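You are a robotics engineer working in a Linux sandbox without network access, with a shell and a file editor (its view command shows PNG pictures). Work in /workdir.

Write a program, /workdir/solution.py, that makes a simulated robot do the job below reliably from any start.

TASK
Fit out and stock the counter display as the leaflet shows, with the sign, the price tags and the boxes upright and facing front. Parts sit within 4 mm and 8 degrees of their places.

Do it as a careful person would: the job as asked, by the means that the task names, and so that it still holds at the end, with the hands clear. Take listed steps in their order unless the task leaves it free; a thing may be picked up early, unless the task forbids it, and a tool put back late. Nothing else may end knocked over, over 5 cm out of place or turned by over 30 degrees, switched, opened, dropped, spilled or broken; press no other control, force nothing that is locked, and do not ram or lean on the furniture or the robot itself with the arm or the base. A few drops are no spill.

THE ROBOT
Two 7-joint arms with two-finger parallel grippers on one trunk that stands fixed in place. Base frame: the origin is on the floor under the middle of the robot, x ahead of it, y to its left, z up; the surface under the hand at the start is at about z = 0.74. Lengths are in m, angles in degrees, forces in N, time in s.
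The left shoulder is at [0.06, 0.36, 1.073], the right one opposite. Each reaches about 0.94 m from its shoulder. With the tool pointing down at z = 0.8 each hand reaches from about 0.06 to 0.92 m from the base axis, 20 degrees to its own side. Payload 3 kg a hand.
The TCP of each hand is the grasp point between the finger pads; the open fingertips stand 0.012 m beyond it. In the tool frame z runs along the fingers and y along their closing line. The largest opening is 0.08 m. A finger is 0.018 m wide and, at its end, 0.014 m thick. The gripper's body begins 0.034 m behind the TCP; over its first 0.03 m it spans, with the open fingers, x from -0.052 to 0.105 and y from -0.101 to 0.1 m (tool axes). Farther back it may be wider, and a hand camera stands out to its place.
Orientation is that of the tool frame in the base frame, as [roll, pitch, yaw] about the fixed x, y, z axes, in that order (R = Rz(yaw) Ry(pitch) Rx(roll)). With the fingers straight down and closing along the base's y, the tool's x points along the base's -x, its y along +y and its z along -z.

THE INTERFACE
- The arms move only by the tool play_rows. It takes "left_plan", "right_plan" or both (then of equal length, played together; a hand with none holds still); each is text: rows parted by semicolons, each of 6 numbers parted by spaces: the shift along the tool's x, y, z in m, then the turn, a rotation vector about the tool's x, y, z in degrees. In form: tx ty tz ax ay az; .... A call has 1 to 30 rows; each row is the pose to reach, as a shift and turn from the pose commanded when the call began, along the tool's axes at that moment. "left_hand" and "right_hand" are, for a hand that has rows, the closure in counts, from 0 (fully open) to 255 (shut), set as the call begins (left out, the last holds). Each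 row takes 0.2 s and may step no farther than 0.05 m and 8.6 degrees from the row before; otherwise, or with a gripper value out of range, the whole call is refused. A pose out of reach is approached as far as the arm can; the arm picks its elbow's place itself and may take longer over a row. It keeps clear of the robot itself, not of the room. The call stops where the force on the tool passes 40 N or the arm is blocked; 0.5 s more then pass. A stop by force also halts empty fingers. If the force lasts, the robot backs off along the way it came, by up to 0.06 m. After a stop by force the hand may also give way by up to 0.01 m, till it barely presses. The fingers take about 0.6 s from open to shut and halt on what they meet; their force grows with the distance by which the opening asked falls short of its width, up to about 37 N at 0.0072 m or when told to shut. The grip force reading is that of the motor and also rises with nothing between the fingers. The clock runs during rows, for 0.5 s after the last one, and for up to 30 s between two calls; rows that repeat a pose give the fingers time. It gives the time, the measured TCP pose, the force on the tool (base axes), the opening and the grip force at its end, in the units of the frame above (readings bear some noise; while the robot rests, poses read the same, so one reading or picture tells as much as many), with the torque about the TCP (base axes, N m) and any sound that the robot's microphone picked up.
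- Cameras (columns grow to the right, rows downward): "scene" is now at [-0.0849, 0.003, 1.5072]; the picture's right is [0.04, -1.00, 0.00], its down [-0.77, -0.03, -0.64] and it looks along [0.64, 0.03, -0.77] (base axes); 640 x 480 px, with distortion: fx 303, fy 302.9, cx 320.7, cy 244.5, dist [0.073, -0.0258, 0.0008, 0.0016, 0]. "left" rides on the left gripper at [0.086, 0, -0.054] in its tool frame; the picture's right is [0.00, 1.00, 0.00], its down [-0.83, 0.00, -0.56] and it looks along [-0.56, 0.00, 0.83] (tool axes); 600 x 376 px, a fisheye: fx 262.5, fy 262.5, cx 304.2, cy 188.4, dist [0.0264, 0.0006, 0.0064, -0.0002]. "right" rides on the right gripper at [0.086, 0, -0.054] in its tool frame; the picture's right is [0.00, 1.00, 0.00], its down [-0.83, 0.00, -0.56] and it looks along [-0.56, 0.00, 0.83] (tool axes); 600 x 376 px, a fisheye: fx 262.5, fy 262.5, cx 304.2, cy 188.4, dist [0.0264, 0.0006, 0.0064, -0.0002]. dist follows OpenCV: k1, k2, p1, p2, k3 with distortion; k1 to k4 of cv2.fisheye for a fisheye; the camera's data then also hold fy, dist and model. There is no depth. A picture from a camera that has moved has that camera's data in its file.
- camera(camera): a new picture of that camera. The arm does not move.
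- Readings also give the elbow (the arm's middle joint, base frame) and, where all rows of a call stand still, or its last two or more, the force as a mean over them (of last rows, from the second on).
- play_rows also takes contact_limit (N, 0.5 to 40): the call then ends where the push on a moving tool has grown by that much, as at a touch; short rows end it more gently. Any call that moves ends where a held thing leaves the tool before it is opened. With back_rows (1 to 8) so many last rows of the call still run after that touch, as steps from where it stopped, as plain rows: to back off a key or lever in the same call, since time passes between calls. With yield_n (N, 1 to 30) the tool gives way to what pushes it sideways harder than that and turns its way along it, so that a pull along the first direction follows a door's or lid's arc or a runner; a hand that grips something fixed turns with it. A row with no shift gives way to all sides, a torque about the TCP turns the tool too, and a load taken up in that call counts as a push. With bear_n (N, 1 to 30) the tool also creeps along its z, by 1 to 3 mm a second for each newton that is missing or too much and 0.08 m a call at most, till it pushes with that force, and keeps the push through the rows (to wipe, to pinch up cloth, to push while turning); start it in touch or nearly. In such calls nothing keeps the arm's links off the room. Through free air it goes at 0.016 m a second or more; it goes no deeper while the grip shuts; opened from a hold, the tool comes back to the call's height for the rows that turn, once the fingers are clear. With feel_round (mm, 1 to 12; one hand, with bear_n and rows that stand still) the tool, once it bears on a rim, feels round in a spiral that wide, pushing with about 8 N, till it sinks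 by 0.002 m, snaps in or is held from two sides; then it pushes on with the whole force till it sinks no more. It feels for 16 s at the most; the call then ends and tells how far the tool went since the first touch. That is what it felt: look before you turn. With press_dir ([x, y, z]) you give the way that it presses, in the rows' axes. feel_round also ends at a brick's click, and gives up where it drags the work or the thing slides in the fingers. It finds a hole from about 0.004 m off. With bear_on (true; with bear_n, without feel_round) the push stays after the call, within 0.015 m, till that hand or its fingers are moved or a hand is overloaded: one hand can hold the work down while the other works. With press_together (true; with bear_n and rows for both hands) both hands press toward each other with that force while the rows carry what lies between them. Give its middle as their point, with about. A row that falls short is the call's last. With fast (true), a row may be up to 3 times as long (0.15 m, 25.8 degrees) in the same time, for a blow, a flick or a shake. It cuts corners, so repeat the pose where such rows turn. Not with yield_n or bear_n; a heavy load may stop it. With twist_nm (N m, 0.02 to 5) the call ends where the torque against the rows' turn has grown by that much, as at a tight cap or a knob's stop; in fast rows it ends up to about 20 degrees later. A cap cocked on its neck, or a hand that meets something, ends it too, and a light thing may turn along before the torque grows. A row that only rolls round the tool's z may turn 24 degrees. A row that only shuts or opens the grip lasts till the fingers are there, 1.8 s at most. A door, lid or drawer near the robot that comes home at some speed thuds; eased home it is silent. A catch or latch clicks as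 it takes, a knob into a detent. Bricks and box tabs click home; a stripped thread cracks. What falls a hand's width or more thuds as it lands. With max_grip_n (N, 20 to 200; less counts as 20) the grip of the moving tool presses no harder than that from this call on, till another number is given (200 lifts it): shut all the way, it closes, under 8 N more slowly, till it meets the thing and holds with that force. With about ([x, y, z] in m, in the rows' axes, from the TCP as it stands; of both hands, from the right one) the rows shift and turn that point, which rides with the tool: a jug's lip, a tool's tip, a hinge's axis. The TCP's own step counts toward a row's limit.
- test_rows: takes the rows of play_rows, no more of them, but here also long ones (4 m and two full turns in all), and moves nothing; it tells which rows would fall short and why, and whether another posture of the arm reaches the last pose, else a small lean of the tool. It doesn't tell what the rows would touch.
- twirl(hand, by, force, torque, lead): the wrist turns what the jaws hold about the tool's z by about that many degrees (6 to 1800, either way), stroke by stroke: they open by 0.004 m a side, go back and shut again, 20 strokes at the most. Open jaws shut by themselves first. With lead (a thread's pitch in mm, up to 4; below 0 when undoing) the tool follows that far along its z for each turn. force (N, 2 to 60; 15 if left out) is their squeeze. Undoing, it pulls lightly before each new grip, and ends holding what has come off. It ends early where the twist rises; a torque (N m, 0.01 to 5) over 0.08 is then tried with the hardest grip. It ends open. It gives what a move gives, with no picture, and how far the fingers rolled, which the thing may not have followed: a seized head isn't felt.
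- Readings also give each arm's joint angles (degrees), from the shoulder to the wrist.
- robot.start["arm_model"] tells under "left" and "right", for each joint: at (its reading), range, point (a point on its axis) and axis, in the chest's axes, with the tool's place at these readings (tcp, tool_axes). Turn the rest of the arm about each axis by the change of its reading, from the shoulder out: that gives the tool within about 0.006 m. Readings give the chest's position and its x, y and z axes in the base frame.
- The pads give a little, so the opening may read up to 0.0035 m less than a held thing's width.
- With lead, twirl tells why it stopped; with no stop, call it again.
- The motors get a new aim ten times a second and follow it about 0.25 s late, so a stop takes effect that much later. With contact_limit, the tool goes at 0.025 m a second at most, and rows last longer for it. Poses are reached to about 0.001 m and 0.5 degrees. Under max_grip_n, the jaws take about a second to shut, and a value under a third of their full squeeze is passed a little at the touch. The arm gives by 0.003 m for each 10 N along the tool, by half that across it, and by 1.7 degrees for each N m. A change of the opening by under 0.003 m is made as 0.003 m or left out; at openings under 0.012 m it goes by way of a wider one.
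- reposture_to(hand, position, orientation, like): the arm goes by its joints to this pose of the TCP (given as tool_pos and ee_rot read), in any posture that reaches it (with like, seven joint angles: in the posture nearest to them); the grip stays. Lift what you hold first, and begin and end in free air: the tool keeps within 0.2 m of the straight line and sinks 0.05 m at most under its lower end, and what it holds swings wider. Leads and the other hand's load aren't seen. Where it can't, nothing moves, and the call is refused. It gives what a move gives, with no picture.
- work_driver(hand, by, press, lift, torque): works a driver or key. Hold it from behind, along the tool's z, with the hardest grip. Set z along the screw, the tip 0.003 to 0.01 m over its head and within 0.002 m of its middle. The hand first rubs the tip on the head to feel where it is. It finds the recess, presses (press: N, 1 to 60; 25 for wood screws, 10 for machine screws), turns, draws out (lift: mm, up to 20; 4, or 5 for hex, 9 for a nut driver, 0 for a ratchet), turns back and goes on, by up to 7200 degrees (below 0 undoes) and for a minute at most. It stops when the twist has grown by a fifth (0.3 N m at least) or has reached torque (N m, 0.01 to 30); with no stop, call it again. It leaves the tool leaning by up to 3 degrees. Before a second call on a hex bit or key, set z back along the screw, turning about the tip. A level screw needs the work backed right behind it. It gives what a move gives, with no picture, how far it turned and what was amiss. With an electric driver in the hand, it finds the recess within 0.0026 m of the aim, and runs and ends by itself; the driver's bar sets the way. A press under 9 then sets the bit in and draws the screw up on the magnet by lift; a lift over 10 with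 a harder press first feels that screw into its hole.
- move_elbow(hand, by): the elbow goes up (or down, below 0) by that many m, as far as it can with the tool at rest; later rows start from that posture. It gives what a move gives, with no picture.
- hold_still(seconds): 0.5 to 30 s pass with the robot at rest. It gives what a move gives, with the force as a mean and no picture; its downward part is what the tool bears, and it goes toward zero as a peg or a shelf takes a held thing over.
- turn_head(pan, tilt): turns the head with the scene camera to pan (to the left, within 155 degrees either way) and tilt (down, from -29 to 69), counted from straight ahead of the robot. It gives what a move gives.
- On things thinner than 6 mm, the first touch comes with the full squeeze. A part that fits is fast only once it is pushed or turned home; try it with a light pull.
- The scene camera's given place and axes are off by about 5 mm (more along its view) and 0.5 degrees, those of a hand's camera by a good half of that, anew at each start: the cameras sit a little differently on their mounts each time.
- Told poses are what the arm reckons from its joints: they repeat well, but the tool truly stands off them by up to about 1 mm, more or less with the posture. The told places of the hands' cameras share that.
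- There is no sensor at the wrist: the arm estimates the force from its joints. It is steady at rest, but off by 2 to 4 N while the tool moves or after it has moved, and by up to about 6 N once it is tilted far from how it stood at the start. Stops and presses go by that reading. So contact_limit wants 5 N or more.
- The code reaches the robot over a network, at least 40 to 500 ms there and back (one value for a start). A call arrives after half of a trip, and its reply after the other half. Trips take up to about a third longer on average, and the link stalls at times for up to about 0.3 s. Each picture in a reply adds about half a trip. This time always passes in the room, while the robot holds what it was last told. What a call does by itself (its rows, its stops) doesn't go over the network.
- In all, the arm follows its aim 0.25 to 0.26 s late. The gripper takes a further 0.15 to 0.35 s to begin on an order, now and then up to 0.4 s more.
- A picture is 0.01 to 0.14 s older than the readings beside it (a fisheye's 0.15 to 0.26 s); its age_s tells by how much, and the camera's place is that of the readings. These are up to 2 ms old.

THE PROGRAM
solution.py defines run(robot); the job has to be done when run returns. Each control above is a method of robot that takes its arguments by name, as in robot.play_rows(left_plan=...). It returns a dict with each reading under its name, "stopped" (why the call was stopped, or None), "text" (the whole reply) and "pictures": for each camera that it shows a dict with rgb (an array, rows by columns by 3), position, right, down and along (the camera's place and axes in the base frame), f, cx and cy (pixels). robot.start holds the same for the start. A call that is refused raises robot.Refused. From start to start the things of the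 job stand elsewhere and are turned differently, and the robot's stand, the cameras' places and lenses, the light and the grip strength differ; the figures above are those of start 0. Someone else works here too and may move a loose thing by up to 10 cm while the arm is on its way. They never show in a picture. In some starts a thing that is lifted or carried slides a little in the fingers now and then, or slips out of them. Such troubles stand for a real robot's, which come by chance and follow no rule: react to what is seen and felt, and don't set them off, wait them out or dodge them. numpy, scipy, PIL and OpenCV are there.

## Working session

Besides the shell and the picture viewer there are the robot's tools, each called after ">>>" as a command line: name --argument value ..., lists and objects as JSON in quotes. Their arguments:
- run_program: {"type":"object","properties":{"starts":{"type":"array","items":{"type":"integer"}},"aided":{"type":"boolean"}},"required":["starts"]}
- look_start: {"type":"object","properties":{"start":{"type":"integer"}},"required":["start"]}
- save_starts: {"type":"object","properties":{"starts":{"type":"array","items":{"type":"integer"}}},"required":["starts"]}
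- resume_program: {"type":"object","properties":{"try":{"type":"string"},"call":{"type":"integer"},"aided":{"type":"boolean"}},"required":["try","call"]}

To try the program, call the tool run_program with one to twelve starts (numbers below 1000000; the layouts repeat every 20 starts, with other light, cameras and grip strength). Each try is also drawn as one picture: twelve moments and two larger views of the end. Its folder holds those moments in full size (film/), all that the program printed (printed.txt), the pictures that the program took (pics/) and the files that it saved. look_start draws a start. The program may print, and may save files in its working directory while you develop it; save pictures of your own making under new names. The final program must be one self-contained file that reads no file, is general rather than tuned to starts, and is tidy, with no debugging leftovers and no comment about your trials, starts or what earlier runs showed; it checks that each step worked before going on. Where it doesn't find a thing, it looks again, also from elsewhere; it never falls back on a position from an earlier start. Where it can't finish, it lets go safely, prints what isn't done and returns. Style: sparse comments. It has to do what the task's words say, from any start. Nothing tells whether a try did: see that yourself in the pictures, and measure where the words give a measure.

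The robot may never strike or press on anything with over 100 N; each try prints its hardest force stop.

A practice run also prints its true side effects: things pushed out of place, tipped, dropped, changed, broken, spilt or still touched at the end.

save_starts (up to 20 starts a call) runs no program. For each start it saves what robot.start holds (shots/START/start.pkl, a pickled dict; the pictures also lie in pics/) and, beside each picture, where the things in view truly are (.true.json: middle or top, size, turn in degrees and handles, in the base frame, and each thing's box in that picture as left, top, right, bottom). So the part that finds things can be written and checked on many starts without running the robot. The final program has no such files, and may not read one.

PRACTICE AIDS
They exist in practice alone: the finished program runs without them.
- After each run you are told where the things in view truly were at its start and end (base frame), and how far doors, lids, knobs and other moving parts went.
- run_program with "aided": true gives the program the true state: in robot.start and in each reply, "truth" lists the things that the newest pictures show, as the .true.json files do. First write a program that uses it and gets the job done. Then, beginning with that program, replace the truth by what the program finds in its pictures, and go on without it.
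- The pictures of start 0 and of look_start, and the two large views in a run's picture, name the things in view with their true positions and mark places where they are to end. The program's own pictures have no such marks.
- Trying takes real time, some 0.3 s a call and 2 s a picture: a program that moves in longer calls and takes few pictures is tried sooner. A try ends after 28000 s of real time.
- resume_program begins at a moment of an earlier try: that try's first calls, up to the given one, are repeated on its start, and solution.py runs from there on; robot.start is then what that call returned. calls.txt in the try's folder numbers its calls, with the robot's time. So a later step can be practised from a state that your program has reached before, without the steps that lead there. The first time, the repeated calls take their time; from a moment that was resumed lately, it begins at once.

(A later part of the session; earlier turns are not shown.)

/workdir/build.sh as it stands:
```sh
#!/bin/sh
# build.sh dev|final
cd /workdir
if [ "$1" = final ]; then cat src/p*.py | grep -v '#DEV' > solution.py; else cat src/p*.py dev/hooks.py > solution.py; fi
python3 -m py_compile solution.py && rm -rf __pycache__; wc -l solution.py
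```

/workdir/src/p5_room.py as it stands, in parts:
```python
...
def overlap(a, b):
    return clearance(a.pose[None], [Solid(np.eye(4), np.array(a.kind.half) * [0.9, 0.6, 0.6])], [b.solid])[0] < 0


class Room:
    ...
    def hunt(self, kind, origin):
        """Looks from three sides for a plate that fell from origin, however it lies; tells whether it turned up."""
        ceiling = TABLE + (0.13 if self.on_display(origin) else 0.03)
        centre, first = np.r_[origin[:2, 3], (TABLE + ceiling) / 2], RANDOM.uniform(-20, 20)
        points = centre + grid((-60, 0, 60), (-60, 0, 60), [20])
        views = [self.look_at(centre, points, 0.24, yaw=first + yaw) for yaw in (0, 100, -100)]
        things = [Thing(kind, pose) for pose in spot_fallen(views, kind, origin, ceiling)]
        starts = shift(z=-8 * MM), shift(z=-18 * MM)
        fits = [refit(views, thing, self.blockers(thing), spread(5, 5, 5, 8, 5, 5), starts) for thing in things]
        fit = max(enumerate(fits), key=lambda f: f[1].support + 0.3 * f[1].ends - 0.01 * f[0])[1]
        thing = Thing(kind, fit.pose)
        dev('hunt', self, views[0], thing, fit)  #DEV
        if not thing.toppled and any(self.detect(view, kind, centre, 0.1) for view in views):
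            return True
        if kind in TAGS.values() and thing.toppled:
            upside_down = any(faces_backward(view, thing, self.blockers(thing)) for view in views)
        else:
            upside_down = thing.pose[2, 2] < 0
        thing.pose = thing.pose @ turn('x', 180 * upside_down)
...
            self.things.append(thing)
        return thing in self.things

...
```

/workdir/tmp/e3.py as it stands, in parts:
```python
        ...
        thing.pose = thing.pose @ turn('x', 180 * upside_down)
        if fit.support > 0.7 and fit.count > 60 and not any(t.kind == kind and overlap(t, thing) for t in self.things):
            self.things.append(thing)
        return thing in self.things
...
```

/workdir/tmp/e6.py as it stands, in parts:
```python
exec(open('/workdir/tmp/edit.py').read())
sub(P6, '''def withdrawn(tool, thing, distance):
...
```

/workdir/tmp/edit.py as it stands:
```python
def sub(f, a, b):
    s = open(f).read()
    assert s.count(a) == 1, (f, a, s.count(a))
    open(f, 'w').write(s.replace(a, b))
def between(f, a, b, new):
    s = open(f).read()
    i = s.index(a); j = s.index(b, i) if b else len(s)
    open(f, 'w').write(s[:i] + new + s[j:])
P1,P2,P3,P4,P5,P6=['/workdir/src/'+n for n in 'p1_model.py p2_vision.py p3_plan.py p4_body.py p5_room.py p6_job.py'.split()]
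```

```bash
cd /workdir; for r in runs/028_*; do echo == $r; sed -n '/^yellow tag/,$p' $r/log.txt | grep -v 'reposture_to\|hold_still\| scan ' | cut -c1-130 | grep  'hunt\|tag\|shown\|SETB\|post\|down\|STOP' | grep -v 'practice\|no hand' | head -50; done
```

```text
== runs/028_start14
yellow tag: l c1.2 s-1 cam-1 ln0 rl0 rel[0 -0] t=280
  hunt p36 #180 sup0.89 [0.0 -0.0 0.0 0.0 0.0 0.0] e0.82 true[1.3 0.5 -2.4] y0 t70 th-71 n160
yellow tag: r c5.2 s-0 cam-1 ln0 rl56 rel[0 -0] t=370
  shown p40 #201 sup1.00 [0.0 0.5 0.0 -0.0 0.0 -0.4] e1.00 true[1.9 0.1 -0.6] y0 t70 th-71 n108
  shown p41 #203 sup1.00 [0.0 -0.2 -0.0 -0.0 0.0 -0.1] e1.00 true[1.1 1.0 -0.3] y0 t1 th0 n108
  down p41 #208 short0.8 F[1.3 0.8 1.9]  q[57 51 -23 85 -76 22 -63]
  shown p42 #209 sup1.00 [0.0 -0.0 -0.0 -0.0 0.0 -0.1] e1.00 true[1.8 1.4 -0.7] y0 t1 th0 n108
  down p42 #213 short2.9 F[0.8 0.6 8.1]  q[57 54 -23 84 -77 21 -61]
  post p43 #217 sup1.00 [-0.1 -1.1 -0.1 0.0 -0.1 0.3] e1.00 true[1.9 1.1 0.2] y-0 t0
green tag: r c1.2 s0 cam+1 ln-0 rl0 rel[0 0] t=443
  hunt p49 #256 sup0.89 [0.0 0.0 0.0 0.0 0.0 -0.0] e0.93 true[0.4 0.2 -1.4] y-0 t102 th104 n121
GAVE UP green tag gave up on the green tag
white tag: l c1.1 s2 cam-1 ln0 rl0 rel[-0 0] t=592
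  hunt p62 #306 sup0.72 [0.0 0.0 0.0 -0.0 -0.0 -0.0] e0.05 true[43.5 -15.9 -2.0] y10 t90 th92 n84
  hunt p67 #323 sup0.80 [0.0 0.0 -0.0 -0.0 0.0 -0.0] e0.54 true[44.4 -16.8 -2.9] y10 t90 th87 n78
  hunt p72 #342 sup0.33 [0.0 0.0 0.0 0.0 -0.0 -0.0] e0.17 true[43.3 -25.5 -4.0] y9 t90 th84 n26
white tag: r c2.0 s-16 cam+1 ln0 rl0 rel[-0 0] t=825
  hunt p82 #382 sup0.61 [0.0 0.0 0.0 -0.0 0.0 0.0] e0.26  th97 n93
  hunt p107 #460 sup0.64 [0.0 0.0 0.0 0.0 -0.0 0.0] e0.27  th93 n91
white tag: r c2.0 s-16 cam+1 ln0 rl0 rel[-0 0] t=1089
  hunt p117 #493 sup0.65 [0.0 0.0 0.0 -0.0 0.0 -0.0] e0.43  th101 n44
  hunt p142 #571 sup0.49 [0.0 0.0 0.0 -0.0 -0.0 0.0] e0.30  th98 n117
GAVE UP white tag the white tag was not found
red tag: r c1.3 s0 cam+1 ln-0 rl0 rel[0 -0] t=1452
  hunt p167 #665 sup0.93 [0.0 0.0 -0.0 -0.0 0.0 0.0] e0.90 true[0.6 0.2 -3.4] y0 t70 th-71 n162
red tag: l c4.6 s-0 cam-1 ln0 rl25 rel[0 -0] t=1532
  shown p171 #678 sup1.00 [-0.1 2.1 2.3 1.0 0.4 -0.2] e1.00 true[0.4 -1.3 -0.2] y-0 t70 th-70 n118
  shown p172 #680 sup1.00 [0.2 0.5 -0.3 -0.1 0.1 -0.1] e1.00 true[-0.5 -1.3 -0.9] y0 t1 th-0 n118
  down p172 #685 short0.1 F[0.6 2.4 3.4]  q[48 36 -4 111 -40 21 80]
  shown p173 #686 sup1.00 [-0.2 0.3 -0.3 -1.2 0.2 -0.1] e1.00 true[0.7 -1.5 -0.3] y-1 t1 th-2 n116
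  down p173 #690 short2.0 F[-0.4 0.8 7.6]  q[51 39 -8 110 -43 18 85]
  post p174 #694 sup0.90 [1.6 0.3 -0.0 0.0 0.0 -0.5] e0.82 true[-0.2 -0.5 -0.7] y0 t0
== runs/028_start3
yellow tag: l c1.1 s-0 cam-1 ln0 rl0 rel[-0 0] t=285
  hunt p36 #175 sup0.98 [0.0 0.0 0.0 -0.0 -0.0 -0.0] e0.97 true[0.1 -0.2 -1.4] y-0 t13 th13 n167
yellow tag: l c2.5 s-12 cam+1 ln5 rl0 rel[-0 0] t=363
  down p40 #200 short0.3 F[0.3 -1.1 1.9]  q[41 34 -29 108 31 45 83]
  down p41 #205 short4.0 F[-2.0 -0.2 10.2]  q[40 36 -28 107 32 43 82]
  post p42 #211 sup1.00 [-1.2 0.4 -0.1 0.0 -0.1 -0.2] e1.00 true[0.7 0.2 0.2] y-0 t0
green tag: r c1.1 s1 cam+1 ln-0 rl0 rel[-0 0] t=440
  hunt p48 #246 sup0.86 [0.0 0.0 0.0 -0.0 0.0 -0.0] e1.00 true[0.7 0.8 0.2] y-1 t0 th-0 n138
green tag: l c1.3 s16 cam-1 ln0 rl0 rel[-0 0] t=516
  down p52 #268 short0.6 F[1.2 0.5 0.3]  q[34 49 0 76 -1 56 -55]
  down p53 #273 short2.1 F[-0.2 1.4 5.4]  q[34 51 0 75 -1 54 -56]
  post p54 #278 sup0.91 [1.1 1.8 -0.1 0.0 0.1 0.3] e0.85 true[0.4 -0.1 0.2] y-1 t0
white tag: l c0.9 s-0 cam-1 ln0 rl0 rel[0 0] t=574
  hunt p60 #308 sup0.22 [0.0 -0.0 0.0 -0.0 -0.0 0.0] e0.23  th3 n41
  hunt p85 #388 sup0.18 [0.0 -0.0 0.0 0.0 0.0 -0.0] e0.27  th7 n43
  hunt p105 #442 sup0.93 [0.0 0.0 -0.0 -0.0 -0.0 -0.0] e1.00  th65 n37
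  hunt p130 #513 sup0.87 [0.0 0.0 0.0 0.0 0.0 0.0] e1.00  th69 n13
GAVE UP white tag the white tag was not found
red tag: r c1.3 s1 cam+1 ln-0 rl0 rel[0 0] t=1280
  hunt p155 #604 sup0.99 [0.0 0.0 0.0 0.0 0.0 0.0] e0.96 true[0.6 0.2 0.3] y-0 t0 th0 n158
red tag: l c1.9 s16 cam-1 ln0 rl0 rel[0 0] t=1350
  down p159 #626 short0.9 F[1.8 -0.8 1.0]  q[33 36 8 109 -8 35 -43]
  down p160 #631 short14.9 F[1.6 -0.4 2.0] stopped in row 8 (left hand):  q[33 37 8 109 -9 35 -43]
  down p160 #632 short8.0 F[0.0 -5.6 14.0]  q[34 38 8 109 -9 34 -43]
  shown p161 #636 sup1.00 [-2.2 0.0 4.2 0.0 7.9 -0.0] e1.00 true[0.1 -0.7 -1.1] y0 t8 th-0 n54
  down p163 #645 short0.6 F[1.2 -0.6 1.8]  q[32 36 9 113 2 27 -52]
  down p164 #650 short0.5 F[-0.5 0.7 0.4]  q[32 38 9 112 2 25 -53]
  post p165 #655 sup1.00 [2.2 1.2 -0.1 -0.0 0.0 0.1] e1.00 true[-0.3 0.5 -0.6] y-0 t0
== runs/028_start7
yellow tag: l c0.9 s-1 cam-1 ln0 rl0 rel[-0 0] t=276
  hunt p36 #174 sup0.85 [0.0 0.0 0.0 -0.0 -0.0 0.0] e0.88 true[-0.1 0.1 -2.6] y-0 t90 th-91 n212
yellow tag: l c3.9 s-0 cam-1 ln0 rl64 rel[-0 0] t=341
  shown p40 #190 sup1.00 [0.0 0.3 -0.0 1.6 -0.1 0.7] e1.00 true[0.1 0.5 -1.1] y-1 t90 th-90 n99
  shown p41 #193 sup1.00 [0.0 -0.0 -0.0 -0.0 -0.0 -0.0] e1.00 true[-0.6 0.1 0.7] y1 t0 th-0 n98
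  down p41 #198 short0.6 F[-0.4 -0.6 -1.5]  q[58 55 -29 81 -25 88 -48]
  shown p42 #199 sup0.99 [0.0 -0.1 -0.0 -0.1 -0.0 0.1] e1.00 true[-0.1 0.7 0.5] y-0 t0 th-0 n97
  down p42 #203 short1.8 F[-1.6 0.1 3.0]  q[58 58 -30 80 -24 87 -47]
  post p43 #207 sup1.00 [-0.6 0.4 -0.1 0.0 -0.1 0.4] e1.00 true[0.2 -0.2 0.3] y-1 t0
green tag: l c5.1 s8 cam+1 ln16 rl0 rel[-0 0] t=401
  hunt p49 #246 sup0.92 [-0.0 0.0 0.0 0.0 -0.0 0.0] e0.88 true[-0.5 0.4 -0.4] y1 t72 th-70 n236
green tag: l c3.7 s-0 cam-1 ln0 rl37 rel[-159 -59] t=482
  shown p53 #262 sup0.81 [0.1 -0.6 0.2 0.5 -0.1 0.0] e1.00 true[0.5 0.3 -1.4] y0 t72 th-70 n100
  down p53 #268 short0.3 F[-1.7 -1.5 -1.0]  q[77 18 -13 141 -81 30 -38]
  down p53 #272 short2.0 F[-0.1 -1.7 4.5]  q[77 22 -13 140 -86 28 -33]
green tag: l c5.3 s-25 cam-1 ln0 rl0 rel[-0 0] t=541
  down p57 #294 short0.5 F[-1.2 0.6 -2.2]  q[25 66 -21 44 20 72 12]
  down p58 #299 short1.7 F[-0.4 0.3 2.5]  q[25 67 -21 46 20 69 12]
  post p59 #304 sup0.86 [-0.2 0.6 0.0 0.0 -0.0 -0.2] e1.00 true[-0.1 -0.3 0.2] y-0 t0
white tag: l c1.3 s2 cam-1 ln0 rl0 rel[0 0] t=595
  hunt p65 #341 sup0.25 [0.0 -0.0 -0.0 -0.0 0.0 -0.0] e0.11 true[-20.2 46.7 16.6] y0 t0 th61 n82
white tag: r c1.5 s-17 cam+1 ln-0 rl0 rel[0 0] t=689
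  down p70 #369 short0.8 F[-0.6 -0.6 -0.7]  q[28 40 4 103 -4 37 -148]
  down p71 #374 short2.1 F[-0.6 -1.0 0.3] stopped in row 11 (right hand) q[28 42 4 102 -5 36 -147]
  post p72 #379 sup0.87 [-0.2 -1.3 -0.1 0.0 -0.1 -0.2] e0.67 true[1.0 1.2 -0.5] y-0 t0
red tag: l c6.2 s20 cam-1 ln-30 rl0 rel[-11 1] t=744
  hunt p78 #413 sup0.25 [0.0 -0.0 -0.0 -0.0 -0.0 0.0] e0.60  th-130 n4
  hunt p103 #491 sup0.49 [-0.0 0.0 -0.0 -0.0 0.0 -0.0] e0.09  th-67 n43
GAVE UP red tag the red tag was not found
FINAL 11 unseen; sign [0.8 -0.2 1.2]; white tag [0.7 -1.0 -0.6]
```

```bash
cd /workdir; cat > tmp/e7.py <<'EOF'
exec(open('/workdir/tmp/edit.py').read())
sub(P5, "        if fit.support > 0.7 and fit.count > 60 and not any(t.kind == kind and overlap(t, thing) for t in self.things):\n",
 "        known = any(t.kind == kind and overlap(t, thing) for t in self.things)\n        if fit.support > 0.7 and fit.ends > 0.55 and fit.count > 60 and not known:\n")
EOF
python3 tmp/e7.py; ./build.sh dev; cp -r src src_v18; du -sh runs; df -h /workdir | tail -1
```

```text
1752 solution.py
6.5G	runs
/dev/vda        252G  8.2G   74G  10% /
```

>>> run_program --starts '[100,101,102,103,104,105,106,107,108,109,110,111]' --aided true

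```text
start 100: the program ran to its end; ended at 868 s after 373 calls; force stops 0; side effects: none; picture: runs/029_start100/film.png
truly, at the start (base frame, m): counter display middle [0.699, -0.027, 0.797], turned 1.0 degrees; white price tag middle [0.353, -0.029, 0.779], turned -93.0 degrees; red price tag middle [0.366, 0.19, 0.779], turned -93.0 degrees; yellow price tag middle [0.347, -0.139, 0.779], turned -93.0 degrees; green price tag middle [0.359, 0.08, 0.779], turned -93.0 degrees; shelf divider middle [0.424, 0.197, 0.784], turned -93.0 degrees; shelf divider middle [0.404, -0.152, 0.784], turned -93.0 degrees; header sign middle [0.414, 0.022, 0.825], turned -93.0 degrees; mini cling film roll middle [0.412, 0.37, 0.767], turned 2.0 degrees; mini cling film roll middle [0.413, 0.458, 0.767], turned -2.0 degrees; mini cling film roll middle [0.413, 0.546, 0.767], turned 1.0 degrees; mini cling film box middle [0.637, 0.349, 0.766], turned 1.0 degrees; mini cling film box middle [0.637, 0.424, 0.766], turned -1.0 degrees; mini cling film box middle [0.638, 0.499, 0.766], turned 0.0 degrees; mini cling film box middle [0.638, 0.574, 0.766], turned -2.0 degrees; snack bag roll middle [0.418, -0.309, 0.767], turned -177.0 degrees
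truly, at the end (base frame, m): counter display middle [0.698, -0.026, 0.797], turned 1.0 degrees; white price tag middle [0.588, -0.175, 0.777], turned 1.0 degrees; red price tag middle [0.813, -0.17, 0.777], turned 1.0 degrees; yellow price tag middle [0.587, -0.026, 0.838], turned 1.0 degrees; green price tag middle [0.811, -0.022, 0.838], turned 2.0 degrees; shelf divider middle [0.7, -0.099, 0.798], turned 91.0 degrees; shelf divider middle [0.697, 0.049, 0.859], turned -89.0 degrees; header sign middle [0.696, 0.121, 0.9], turned 1.0 degrees; mini cling film roll middle [0.412, 0.37, 0.767], turned 2.0 degrees; mini cling film roll middle [0.413, 0.458, 0.767], turned -2.0 degrees; mini cling film roll middle [0.413, 0.546, 0.767], turned 1.0 degrees; mini cling film box middle [0.584, 0.076, 0.847], turned 1.0 degrees; mini cling film box middle [0.637, 0.424, 0.766], turned -1.0 degrees; mini cling film box middle [0.638, 0.499, 0.766], turned 0.0 degrees; mini cling film box middle [0.586, 0.016, 0.85], turned 1.0 degrees; snack bag roll middle [0.418, -0.309, 0.767], turned -177.0 degrees
box, front: no hand can take it there
box, front: no hand can take it there
box, front: no hand can take it there
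box, front: no hand can take it there
box, front: no hand can take it there
box, front: no hand can take it there
box, front: no hand can take it there
Stopping: gave up on the box, front
Not done: box, front; top box, back; top box, front; green roll, back; green roll, front; green roll, top; red roll, back; red roll, front; silver roll, back; silver roll, front; red roll, top; silver roll, top

start 101: the program ran to its end; ended at 1358 s after 657 calls; force stops 0; side effects: none; picture: runs/029_start101/film.png
truly, at the start (base frame, m): counter display middle [0.605, 0.03, 0.797], turned -95.0 degrees; white price tag middle [0.304, -0.023, 0.779], turned -92.0 degrees; red price tag middle [0.313, 0.196, 0.779], turned -92.0 degrees; yellow price tag middle [0.3, -0.133, 0.779], turned -92.0 degrees; green price tag middle [0.309, 0.086, 0.779], turned -92.0 degrees; shelf divider middle [0.371, 0.204, 0.784], turned -92.0 degrees; shelf divider middle [0.357, -0.146, 0.784], turned -92.0 degrees; header sign middle [0.364, 0.029, 0.825], turned -92.0 degrees; mini cling film roll middle [0.432, 0.363, 0.767], turned 2.0 degrees; mini cling film roll middle [0.432, 0.451, 0.767], turned -2.0 degrees; mini cling film roll middle [0.432, 0.539, 0.767], turned 1.0 degrees; mini cling film box middle [0.657, 0.343, 0.766], turned 1.0 degrees; mini cling film box middle [0.657, 0.418, 0.766], turned -1.0 degrees; mini cling film box middle [0.657, 0.493, 0.766], turned 0.0 degrees; mini cling film box middle [0.657, 0.568, 0.766], turned -2.0 degrees; snack bag roll middle [0.513, -0.305, 0.767], turned -176.0 degrees
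truly, at the end (base frame, m): counter display middle [0.605, 0.03, 0.797], turned -95.0 degrees; white price tag middle [0.469, 0.155, 0.777], turned -94.0 degrees; red price tag middle [0.45, -0.07, 0.777], turned -95.0 degrees; yellow price tag middle [0.616, 0.143, 0.838], turned -95.0 degrees; green price tag middle [0.598, -0.081, 0.838], turned -94.0 degrees; shelf divider middle [0.532, 0.036, 0.798], turned -5.0 degrees; shelf divider middle [0.68, 0.024, 0.859], turned -4.0 degrees; header sign middle [0.751, 0.017, 0.9], turned -95.0 degrees; mini cling film roll middle [0.573, 0.144, 0.787], turned -95.0 degrees; mini cling film roll middle [0.51, 0.151, 0.787], turned 86.0 degrees; mini cling film roll middle [0.541, 0.149, 0.82], turned -95.0 degrees; mini cling film box middle [0.658, 0.14, 0.892], turned -95.0 degrees; mini cling film box middle [0.658, 0.14, 0.847], turned -94.0 degrees; mini cling film box middle [0.72, 0.134, 0.892], turned -96.0 degrees; mini cling film box middle [0.718, 0.135, 0.847], turned -94.0 degrees; snack bag roll middle [0.555, -0.079, 0.787], turned -95.0 degrees
The display is fitted out and stocked.

start 102: the program ran to its end; ended at 1333 s after 672 calls; force stops 0; side effects: none; picture: runs/029_start102/film.png
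truly, at the start (base frame, m): counter display middle [0.611, 0.172, 0.797], turned -91.0 degrees; white price tag middle [0.335, 0.139, 0.779], turned -91.0 degrees; red price tag middle [0.339, 0.359, 0.779], turned -91.0 degrees; yellow price tag middle [0.333, 0.029, 0.779], turned -91.0 degrees; green price tag middle [0.337, 0.249, 0.779], turned -91.0 degrees; shelf divider middle [0.398, 0.368, 0.784], turned -91.0 degrees; shelf divider middle [0.391, 0.018, 0.784], turned -91.0 degrees; header sign middle [0.394, 0.193, 0.825], turned -91.0 degrees; mini cling film roll middle [0.437, 0.518, 0.767], turned 2.0 degrees; mini cling film roll middle [0.437, 0.606, 0.767], turned -2.0 degrees; mini cling film roll middle [0.436, 0.694, 0.767], turned 1.0 degrees; mini cling film box middle [0.662, 0.499, 0.766], turned 1.0 degrees; mini cling film box middle [0.662, 0.574, 0.766], turned -1.0 degrees; mini cling film box middle [0.661, 0.649, 0.766], turned 1.0 degrees; mini cling film box middle [0.661, 0.724, 0.766], turned -1.0 degrees; snack bag roll middle [0.459, -0.159, 0.767], turned -179.0 degrees
truly, at the end (base frame, m): counter display middle [0.611, 0.172, 0.797], turned -91.0 degrees; white price tag middle [0.468, 0.288, 0.777], turned -91.0 degrees; red price tag middle [0.462, 0.063, 0.777], turned -91.0 degrees; yellow price tag middle [0.616, 0.285, 0.838], turned -91.0 degrees; green price tag middle [0.61, 0.059, 0.838], turned -91.0 degrees; shelf divider middle [0.686, 0.17, 0.859], turned 179.0 degrees; shelf divider middle [0.538, 0.174, 0.798], turned 179.0 degrees; header sign middle [0.758, 0.167, 0.9], turned -91.0 degrees; mini cling film roll middle [0.541, 0.288, 0.821], turned 89.0 degrees; mini cling film roll middle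 [0.509, 0.288, 0.787], turned -91.0 degrees; mini cling film roll middle [0.573, 0.287, 0.787], turned -91.0 degrees; mini cling film box middle [0.657, 0.285, 0.892], turned -92.0 degrees; mini cling film box middle [0.658, 0.284, 0.847], turned -92.0 degrees; mini cling film box middle [0.718, 0.282, 0.892], turned -91.0 degrees; mini cling film box middle [0.718, 0.282, 0.847], turned -92.0 degrees; snack bag roll middle [0.567, 0.06, 0.787], turned -91.0 degrees
The display is fitted out and stocked.

start 103: the program ran to its end; ended at 585 s after 300 calls; force stops 0; side effects: none; picture: runs/029_start103/film.png
truly, at the start (base frame, m): counter display middle [0.675, 0.076, 0.797], turned -90.0 degrees; white price tag middle [0.371, 0.005, 0.779], turned -94.0 degrees; red price tag middle [0.385, 0.224, 0.779], turned -94.0 degrees; yellow price tag middle [0.364, -0.105, 0.779], turned -94.0 degrees; green price tag middle [0.378, 0.115, 0.779], turned -94.0 degrees; shelf divider middle [0.443, 0.231, 0.784], turned -94.0 degrees; shelf divider middle [0.421, -0.119, 0.784], turned -94.0 degrees; header sign middle [0.432, 0.056, 0.825], turned -94.0 degrees; mini cling film roll middle [0.47, 0.405, 0.767], turned 6.0 degrees; mini cling film roll middle [0.465, 0.492, 0.767], turned 2.0 degrees; mini cling film roll middle [0.459, 0.58, 0.767], turned 5.0 degrees; mini cling film box middle [0.696, 0.398, 0.766], turned 5.0 degrees; mini cling film box middle [0.691, 0.473, 0.766], turned 3.0 degrees; mini cling film box middle [0.687, 0.548, 0.766], turned 4.0 degrees; mini cling film box middle [0.682, 0.623, 0.766], turned 2.0 degrees; snack bag roll middle [0.529, -0.272, 0.767], turned -178.0 degrees
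truly, at the end (base frame, m): counter display middle [0.675, 0.076, 0.797], turned -90.0 degrees; white price tag middle [0.529, 0.189, 0.777], turned -90.0 degrees; red price tag middle [0.554, -0.026, 0.775], turned -89.0 degrees; yellow price tag middle [0.677, 0.188, 0.838], turned -90.0 degrees; green price tag middle [0.678, -0.036, 0.838], turned -90.0 degrees; shelf divider middle [0.75, 0.076, 0.859], turned 0.0 degrees; shelf divider middle [0.602, 0.076, 0.798], turned -180.0 degrees; header sign middle [0.82, 0.076, 0.9], turned -90.0 degrees; mini cling film roll middle [0.47, 0.405, 0.767], turned 6.0 degrees; mini cling film roll middle [0.465, 0.492, 0.767], turned 2.0 degrees; mini cling film roll middle [0.459, 0.58, 0.767], turned 5.0 degrees; mini cling film box middle [0.696, 0.398, 0.766], turned 5.0 degrees; mini cling film box middle [0.691, 0.473, 0.766], turned 3.0 degrees; mini cling film box middle [0.687, 0.548, 0.766], turned 4.0 degrees; mini cling film box middle [0.682, 0.623, 0.766], turned 2.0 degrees; snack bag roll middle [0.529, -0.272, 0.767], turned -178.0 degrees
red tag: stopped in row 12 (right hand): the held thing left the tool; the commanded pose is now the measured one
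red tag: it is not where it was put
red tag: no hand can take it there
red tag: no hand can take it there
red tag: no hand can take it there
red tag: no hand can take it there
red tag: no hand can take it there
red tag: no hand can take it there
Stopping: gave up on the red tag
Not done: red tag; box, back; box, front; top box, back; top box, front; green roll, back; green roll, front; green roll, top; red roll, back; red roll, front; silver roll, back; silver roll, front; red roll, top; silver roll, top

start 104: the program ran to its end; ended at 1406 s after 686 calls; force stops 0; side effects: none; picture: runs/029_start104/film.png
truly, at the start (base frame, m): counter display middle [0.58, 0.059, 0.797], turned -90.0 degrees; white price tag middle [0.314, 0.022, 0.779], turned -88.0 degrees; red price tag middle [0.305, 0.241, 0.779], turned -88.0 degrees; yellow price tag middle [0.319, -0.088, 0.779], turned -88.0 degrees; green price tag middle [0.31, 0.131, 0.779], turned -88.0 degrees; shelf divider middle [0.363, 0.254, 0.784], turned -88.0 degrees; shelf divider middle [0.377, -0.096, 0.784], turned -88.0 degrees; header sign middle [0.37, 0.079, 0.825], turned -88.0 degrees; mini cling film roll middle [0.41, 0.409, 0.767], turned 4.0 degrees; mini cling film roll middle [0.407, 0.497, 0.767], turned 0.0 degrees; mini cling film roll middle [0.404, 0.585, 0.767], turned 3.0 degrees; mini cling film box middle [0.636, 0.397, 0.766], turned 3.0 degrees; mini cling film box middle [0.633, 0.472, 0.766], turned 1.0 degrees; mini cling film box middle [0.63, 0.547, 0.766], turned 3.0 degrees; mini cling film box middle [0.627, 0.622, 0.766], turned 1.0 degrees; snack bag roll middle [0.4, -0.256, 0.767], turned -177.0 degrees
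truly, at the end (base frame, m): counter display middle [0.58, 0.06, 0.797], turned -90.0 degrees; white price tag middle [0.433, 0.172, 0.777], turned -90.0 degrees; red price tag middle [0.434, -0.053, 0.777], turned -90.0 degrees; yellow price tag middle [0.581, 0.173, 0.838], turned -90.0 degrees; green price tag middle [0.582, -0.052, 0.838], turned -89.0 degrees; shelf divider middle [0.507, 0.059, 0.798], turned 0.0 degrees; shelf divider middle [0.654, 0.06, 0.859], turned -179.0 degrees; header sign middle [0.727, 0.06, 0.9], turned -90.0 degrees; mini cling film roll middle [0.538, 0.172, 0.787], turned 90.0 degrees; mini cling film roll middle [0.506, 0.171, 0.821], turned -90.0 degrees; mini cling film roll middle [0.474, 0.171, 0.787], turned -90.0 degrees; mini cling film box middle [0.623, 0.172, 0.892], turned -89.0 degrees; mini cling film box middle [0.622, 0.172, 0.847], turned -90.0 degrees; mini cling film box middle [0.685, 0.172, 0.892], turned -89.0 degrees; mini cling film box middle [0.684, 0.171, 0.847], turned -90.0 degrees; snack bag roll middle [0.539, -0.054, 0.787], turned 90.0 degrees
The display is fitted out and stocked.

start 105: the program ran to its end; ended at 1510 s after 692 calls; force stops 0; side effects: none; picture: runs/029_start105/film.png
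truly, at the start (base frame, m): counter display middle [0.578, 0.053, 0.797], turned -91.0 degrees; white price tag middle [0.316, -0.004, 0.779], turned -88.0 degrees; red price tag middle [0.309, 0.216, 0.779], turned -88.0 degrees; yellow price tag middle [0.319, -0.114, 0.779], turned -88.0 degrees; green price tag middle [0.312, 0.106, 0.779], turned -88.0 degrees; shelf divider middle [0.367, 0.227, 0.784], turned -88.0 degrees; shelf divider middle [0.378, -0.122, 0.784], turned -88.0 degrees; header sign middle [0.372, 0.053, 0.825], turned -88.0 degrees; mini cling film roll middle [0.414, 0.41, 0.767], turned 0.0 degrees; mini cling film roll middle [0.417, 0.498, 0.767], turned -4.0 degrees; mini cling film roll middle [0.42, 0.585, 0.767], turned -1.0 degrees; mini cling film box middle [0.639, 0.382, 0.766], turned -1.0 degrees; mini cling film box middle [0.641, 0.457, 0.766], turned -3.0 degrees; mini cling film box middle [0.644, 0.532, 0.766], turned -1.0 degrees; mini cling film box middle [0.646, 0.607, 0.766], turned -3.0 degrees; snack bag roll middle [0.452, -0.284, 0.767], turned -178.0 degrees
truly, at the end (base frame, m): counter display middle [0.578, 0.054, 0.797], turned -91.0 degrees; white price tag middle [0.434, 0.17, 0.777], turned -91.0 degrees; red price tag middle [0.429, -0.056, 0.777], turned -91.0 degrees; yellow price tag middle [0.582, 0.167, 0.838], turned -91.0 degrees; green price tag middle [0.577, -0.058, 0.838], turned -91.0 degrees; shelf divider middle [0.504, 0.055, 0.798], turned -1.0 degrees; shelf divider middle [0.653, 0.051, 0.859], turned -1.0 degrees; header sign middle [0.725, 0.049, 0.9], turned -92.0 degrees; mini cling film roll middle [0.539, 0.171, 0.787], turned 89.0 degrees; mini cling film roll middle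 [0.507, 0.167, 0.821], turned 89.0 degrees; mini cling film roll middle [0.475, 0.169, 0.787], turned -91.0 degrees; mini cling film box middle [0.632, 0.163, 0.892], turned -86.0 degrees; mini cling film box middle [0.624, 0.165, 0.847], turned -91.0 degrees; mini cling film box middle [0.685, 0.164, 0.892], turned -91.0 degrees; mini cling film box middle [0.687, 0.161, 0.847], turned -92.0 degrees; snack bag roll middle [0.533, -0.059, 0.787], turned -91.0 degrees
silver roll, back: no hand can take it there
silver roll, back: no hand can take it there
The display is fitted out and stocked.

start 106: the program ran to its end; ended at 1353 s after 678 calls; force stops 0; side effects: none; picture: runs/029_start106/film.png
truly, at the start (base frame, m): counter display middle [0.584, 0.145, 0.797], turned -90.0 degrees; white price tag middle [0.314, 0.073, 0.779], turned -90.0 degrees; red price tag middle [0.314, 0.293, 0.779], turned -90.0 degrees; yellow price tag middle [0.314, -0.037, 0.779], turned -90.0 degrees; green price tag middle [0.314, 0.183, 0.779], turned -90.0 degrees; shelf divider middle [0.372, 0.303, 0.784], turned -90.0 degrees; shelf divider middle [0.372, -0.047, 0.784], turned -90.0 degrees; header sign middle [0.372, 0.128, 0.825], turned -90.0 degrees; mini cling film roll middle [0.412, 0.467, 0.767], turned 0.0 degrees; mini cling film roll middle [0.415, 0.555, 0.767], turned -4.0 degrees; mini cling film roll middle [0.417, 0.643, 0.767], turned -1.0 degrees; mini cling film box middle [0.636, 0.44, 0.766], turned -1.0 degrees; mini cling film box middle [0.639, 0.515, 0.766], turned -3.0 degrees; mini cling film box middle [0.641, 0.59, 0.766], turned -1.0 degrees; mini cling film box middle [0.643, 0.665, 0.766], turned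 -3.0 degrees; snack bag roll middle [0.428, -0.205, 0.767], turned 178.0 degrees
truly, at the end (base frame, m): counter display middle [0.583, 0.144, 0.797], turned -90.0 degrees; white price tag middle [0.437, 0.258, 0.777], turned -90.0 degrees; red price tag middle [0.437, 0.032, 0.777], turned -90.0 degrees; yellow price tag middle [0.585, 0.257, 0.838], turned -90.0 degrees; green price tag middle [0.584, 0.032, 0.838], turned -91.0 degrees; shelf divider middle [0.51, 0.144, 0.798], turned 0.0 degrees; shelf divider middle [0.657, 0.144, 0.859], turned 180.0 degrees; header sign middle [0.73, 0.143, 0.9], turned -90.0 degrees; mini cling film roll middle [0.51, 0.26, 0.82], turned -90.0 degrees; mini cling film roll middle [0.478, 0.26, 0.787], turned -90.0 degrees; mini cling film roll middle [0.542, 0.258, 0.787], turned -90.0 degrees; mini cling film box middle [0.627, 0.259, 0.892], turned -90.0 degrees; mini cling film box middle [0.626, 0.259, 0.847], turned -90.0 degrees; mini cling film box middle [0.688, 0.258, 0.892], turned -90.0 degrees; mini cling film box middle [0.688, 0.258, 0.847], turned -90.0 degrees; snack bag roll middle [0.541, 0.032, 0.787], turned -90.0 degrees
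The display is fitted out and stocked.

start 107: the program ran to its end; ended at 1821 s after 796 calls; force stops 0; side effects: none; picture: runs/029_start107/film.png
truly, at the start (base frame, m): counter display middle [0.741, 0.135, 0.797], turned 2.0 degrees; white price tag middle [0.305, 0.07, 0.779], turned -89.0 degrees; red price tag middle [0.302, 0.29, 0.779], turned -89.0 degrees; yellow price tag middle [0.306, -0.04, 0.779], turned -89.0 degrees; green price tag middle [0.303, 0.18, 0.779], turned -89.0 degrees; shelf divider middle [0.36, 0.301, 0.784], turned -89.0 degrees; shelf divider middle [0.364, -0.049, 0.784], turned -89.0 degrees; header sign middle [0.362, 0.126, 0.825], turned -89.0 degrees; mini cling film roll middle [0.401, 0.456, 0.767], turned 1.0 degrees; mini cling film roll middle [0.403, 0.544, 0.767], turned -3.0 degrees; mini cling film roll middle [0.405, 0.632, 0.767], turned 0.0 degrees; mini cling film box middle [0.626, 0.43, 0.766], turned 0.0 degrees; mini cling film box middle [0.627, 0.505, 0.766], turned -2.0 degrees; mini cling film box middle [0.629, 0.58, 0.766], turned -1.0 degrees; mini cling film box middle [0.631, 0.655, 0.766], turned -3.0 degrees; snack bag roll middle [0.467, -0.212, 0.767], turned -177.0 degrees
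truly, at the end (base frame, m): counter display middle [0.74, 0.135, 0.797], turned 2.0 degrees; white price tag middle [0.633, -0.015, 0.777], turned 2.0 degrees; red price tag middle [0.859, -0.007, 0.777], turned 2.0 degrees; yellow price tag middle [0.628, 0.133, 0.838], turned 2.0 degrees; green price tag middle [0.853, 0.141, 0.838], turned 2.0 degrees; shelf divider middle [0.738, 0.21, 0.859], turned 92.0 degrees; shelf divider middle [0.743, 0.061, 0.798], turned -88.0 degrees; header sign middle [0.736, 0.282, 0.9], turned 2.0 degrees; mini cling film roll middle [0.631, 0.026, 0.787], turned -178.0 degrees; mini cling film roll middle [0.632, 0.058, 0.82], turned -178.0 degrees; mini cling film roll middle [0.629, 0.09, 0.787], turned 2.0 degrees; mini cling film box middle [0.625, 0.235, 0.847], turned 3.0 degrees; mini cling film box middle [0.624, 0.235, 0.892], turned 2.0 degrees; mini cling film box middle [0.626, 0.174, 0.892], turned 3.0 degrees; mini cling film box middle [0.627, 0.177, 0.847], turned 2.0 degrees; snack bag roll middle [0.855, 0.098, 0.787], turned -178.0 degrees
box, front: no hand can take it there
box, front: no hand can take it there
The display is fitted out and stocked.

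start 108: the program ran to its end; ended at 1465 s after 671 calls; force stops 0; side effects: none; picture: runs/029_start108/film.png
truly, at the start (base frame, m): counter display middle [0.723, 0.112, 0.797], turned -8.0 degrees; white price tag middle [0.355, 0.069, 0.779], turned -91.0 degrees; red price tag middle [0.358, 0.289, 0.779], turned -91.0 degrees; yellow price tag middle [0.353, -0.041, 0.779], turned -91.0 degrees; green price tag middle [0.356, 0.179, 0.779], turned -91.0 degrees; shelf divider middle [0.416, 0.298, 0.784], turned -91.0 degrees; shelf divider middle [0.411, -0.052, 0.784], turned -91.0 degrees; header sign middle [0.414, 0.123, 0.825], turned -91.0 degrees; mini cling film roll middle [0.43, 0.453, 0.767], turned 4.0 degrees; mini cling film roll middle [0.426, 0.54, 0.767], turned 0.0 degrees; mini cling film roll middle [0.422, 0.628, 0.767], turned 3.0 degrees; mini cling film box middle [0.655, 0.442, 0.766], turned 3.0 degrees; mini cling film box middle [0.652, 0.517, 0.766], turned 1.0 degrees; mini cling film box middle [0.649, 0.592, 0.766], turned 3.0 degrees; mini cling film box middle [0.645, 0.667, 0.766], turned 1.0 degrees; snack bag roll middle [0.416, -0.204, 0.767], turned -180.0 degrees
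truly, at the end (base frame, m): counter display middle [0.723, 0.112, 0.797], turned -8.0 degrees; white price tag middle [0.59, -0.017, 0.777], turned -8.0 degrees; red price tag middle [0.813, -0.049, 0.777], turned -9.0 degrees; yellow price tag middle [0.611, 0.129, 0.838], turned -8.0 degrees; green price tag middle [0.835, 0.097, 0.838], turned -8.0 degrees; shelf divider middle [0.734, 0.186, 0.859], turned -98.0 degrees; shelf divider middle [0.713, 0.039, 0.798], turned -98.0 degrees; header sign middle [0.745, 0.257, 0.9], turned -8.0 degrees; mini cling film roll middle [0.606, 0.087, 0.787], turned 172.0 degrees; mini cling film roll middle [0.601, 0.055, 0.821], turned 172.0 degrees; mini cling film roll middle [0.597, 0.024, 0.787], turned -8.0 degrees; mini cling film box middle [0.627, 0.232, 0.847], turned -8.0 degrees; mini cling film box middle [0.627, 0.233, 0.892], turned -8.0 degrees; mini cling film box middle [0.618, 0.172, 0.892], turned -8.0 degrees; mini cling film box middle [0.618, 0.172, 0.847], turned -8.0 degrees; snack bag roll middle [0.819, -0.008, 0.787], turned -8.0 degrees
The display is fitted out and stocked.

start 109: the program ran to its end; ended at 1401 s after 644 calls; force stops 0; side effects: none; picture: runs/029_start109/film.png
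truly, at the start (base frame, m): counter display middle [0.631, 0.111, 0.797], turned -90.0 degrees; white price tag middle [0.367, 0.069, 0.779], turned -90.0 degrees; red price tag middle [0.368, 0.289, 0.779], turned -90.0 degrees; yellow price tag middle [0.367, -0.041, 0.779], turned -90.0 degrees; green price tag middle [0.368, 0.179, 0.779], turned -90.0 degrees; shelf divider middle [0.426, 0.299, 0.784], turned -90.0 degrees; shelf divider middle [0.425, -0.051, 0.784], turned -90.0 degrees; header sign middle [0.425, 0.124, 0.825], turned -90.0 degrees; mini cling film roll middle [0.463, 0.45, 0.767], turned 3.0 degrees; mini cling film roll middle [0.462, 0.538, 0.767], turned -1.0 degrees; mini cling film roll middle [0.46, 0.626, 0.767], turned 2.0 degrees; mini cling film box middle [0.689, 0.434, 0.766], turned 2.0 degrees; mini cling film box middle [0.687, 0.509, 0.766], turned 0.0 degrees; mini cling film box middle [0.686, 0.584, 0.766], turned 2.0 degrees; mini cling film box middle [0.685, 0.659, 0.766], turned 0.0 degrees; snack bag roll middle [0.499, -0.198, 0.767], turned -178.0 degrees
truly, at the end (base frame, m): counter display middle [0.631, 0.111, 0.797], turned -90.0 degrees; white price tag middle [0.484, 0.223, 0.777], turned -89.0 degrees; red price tag middle [0.485, -0.002, 0.777], turned -90.0 degrees; yellow price tag middle [0.633, 0.224, 0.838], turned -90.0 degrees; green price tag middle [0.633, -0.001, 0.838], turned -90.0 degrees; shelf divider middle [0.706, 0.111, 0.859], turned 180.0 degrees; shelf divider middle [0.558, 0.111, 0.798], turned 180.0 degrees; header sign middle [0.778, 0.11, 0.9], turned -90.0 degrees; mini cling film roll middle [0.526, 0.224, 0.787], turned 90.0 degrees; mini cling film roll middle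 [0.557, 0.224, 0.82], turned -90.0 degrees; mini cling film roll middle [0.589, 0.224, 0.787], turned -90.0 degrees; mini cling film box middle [0.674, 0.225, 0.892], turned -90.0 degrees; mini cling film box middle [0.675, 0.224, 0.847], turned -90.0 degrees; mini cling film box middle [0.736, 0.223, 0.892], turned -90.0 degrees; snack bag roll middle [0.589, -0.002, 0.787], turned -90.0 degrees; snack bag roll middle [0.557, -0.002, 0.82], turned 90.0 degrees
The display is fitted out and stocked.

start 110: the program ran to its end; ended at 1406 s after 670 calls; force stops 0; side effects: none; picture: runs/029_start110/film.png
truly, at the start (base frame, m): counter display middle [0.613, 0.019, 0.797], turned -93.0 degrees; white price tag middle [0.327, -0.029, 0.779], turned -90.0 degrees; red price tag middle [0.329, 0.191, 0.779], turned -90.0 degrees; yellow price tag middle [0.327, -0.139, 0.779], turned -90.0 degrees; green price tag middle [0.328, 0.081, 0.779], turned -90.0 degrees; shelf divider middle [0.387, 0.201, 0.784], turned -90.0 degrees; shelf divider middle [0.385, -0.149, 0.784], turned -90.0 degrees; header sign middle [0.386, 0.026, 0.825], turned -90.0 degrees; mini cling film roll middle [0.4, 0.379, 0.767], turned 0.0 degrees; mini cling film roll middle [0.403, 0.467, 0.767], turned -4.0 degrees; mini cling film roll middle [0.407, 0.555, 0.767], turned -1.0 degrees; mini cling film box middle [0.624, 0.351, 0.766], turned -1.0 degrees; mini cling film box middle [0.627, 0.426, 0.766], turned -3.0 degrees; mini cling film box middle [0.63, 0.501, 0.766], turned -2.0 degrees; mini cling film box middle [0.632, 0.576, 0.766], turned -4.0 degrees; snack bag roll middle [0.5, -0.33, 0.767], turned -177.0 degrees
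truly, at the end (base frame, m): counter display middle [0.613, 0.019, 0.797], turned -93.0 degrees; white price tag middle [0.473, 0.139, 0.777], turned -93.0 degrees; red price tag middle [0.462, -0.086, 0.777], turned -93.0 degrees; yellow price tag middle [0.62, 0.132, 0.838], turned -93.0 degrees; green price tag middle [0.609, -0.093, 0.838], turned -93.0 degrees; shelf divider middle [0.539, 0.022, 0.798], turned -3.0 degrees; shelf divider middle [0.688, 0.016, 0.859], turned -3.0 degrees; header sign middle [0.76, 0.011, 0.9], turned -93.0 degrees; mini cling film roll middle [0.577, 0.137, 0.787], turned 87.0 degrees; mini cling film roll middle [0.545, 0.136, 0.82], turned -93.0 degrees; mini cling film roll middle [0.513, 0.137, 0.787], turned -93.0 degrees; mini cling film box middle [0.723, 0.128, 0.892], turned -93.0 degrees; mini cling film box middle [0.664, 0.13, 0.892], turned -93.0 degrees; mini cling film box middle [0.661, 0.13, 0.847], turned -93.0 degrees; snack bag roll middle [0.566, -0.092, 0.787], turned -93.0 degrees; snack bag roll middle [0.534, -0.09, 0.82], turned -93.0 degrees
The display is fitted out and stocked.

start 111: the program ran to its end; ended at 1509 s after 648 calls; force stops 0; side effects: none; picture: runs/029_start111/film.png
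truly, at the start (base frame, m): counter display middle [0.632, 0.096, 0.797], turned -91.0 degrees; white price tag middle [0.373, 0.02, 0.779], turned -90.0 degrees; red price tag middle [0.373, 0.24, 0.779], turned -90.0 degrees; yellow price tag middle [0.373, -0.09, 0.779], turned -90.0 degrees; green price tag middle [0.373, 0.13, 0.779], turned -90.0 degrees; shelf divider middle [0.431, 0.25, 0.784], turned -90.0 degrees; shelf divider middle [0.431, -0.1, 0.784], turned -90.0 degrees; header sign middle [0.431, 0.075, 0.825], turned -90.0 degrees; mini cling film roll middle [0.469, 0.413, 0.767], turned 1.0 degrees; mini cling film roll middle [0.471, 0.501, 0.767], turned -3.0 degrees; mini cling film roll middle [0.473, 0.589, 0.767], turned 0.0 degrees; mini cling film box middle [0.693, 0.387, 0.766], turned 0.0 degrees; mini cling film box middle [0.695, 0.462, 0.766], turned -2.0 degrees; mini cling film box middle [0.697, 0.537, 0.766], turned -1.0 degrees; mini cling film box middle [0.698, 0.612, 0.766], turned -3.0 degrees; snack bag roll middle [0.464, -0.256, 0.767], turned -178.0 degrees
truly, at the end (base frame, m): counter display middle [0.632, 0.096, 0.797], turned -91.0 degrees; white price tag middle [0.488, 0.212, 0.777], turned -91.0 degrees; red price tag middle [0.483, -0.012, 0.777], turned -91.0 degrees; yellow price tag middle [0.636, 0.209, 0.838], turned -91.0 degrees; green price tag middle [0.631, -0.017, 0.838], turned -91.0 degrees; shelf divider middle [0.558, 0.097, 0.798], turned -1.0 degrees; shelf divider middle [0.706, 0.094, 0.859], turned 179.0 degrees; header sign middle [0.779, 0.092, 0.9], turned -91.0 degrees; mini cling film roll middle [0.561, 0.208, 0.82], turned 89.0 degrees; mini cling film roll middle [0.529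, 0.211, 0.787], turned -91.0 degrees; mini cling film roll middle [0.593, 0.209, 0.787], turned -91.0 degrees; mini cling film box middle [0.68, 0.208, 0.892], turned -90.0 degrees; mini cling film box middle [0.677, 0.208, 0.847], turned -91.0 degrees; mini cling film box middle [0.742, 0.206, 0.892], turned -92.0 degrees; snack bag roll middle [0.524, -0.014, 0.787], turned 89.0 degrees; snack bag roll middle [0.588, -0.015, 0.787], turned 89.0 degrees
The display is fitted out and stocked.
```

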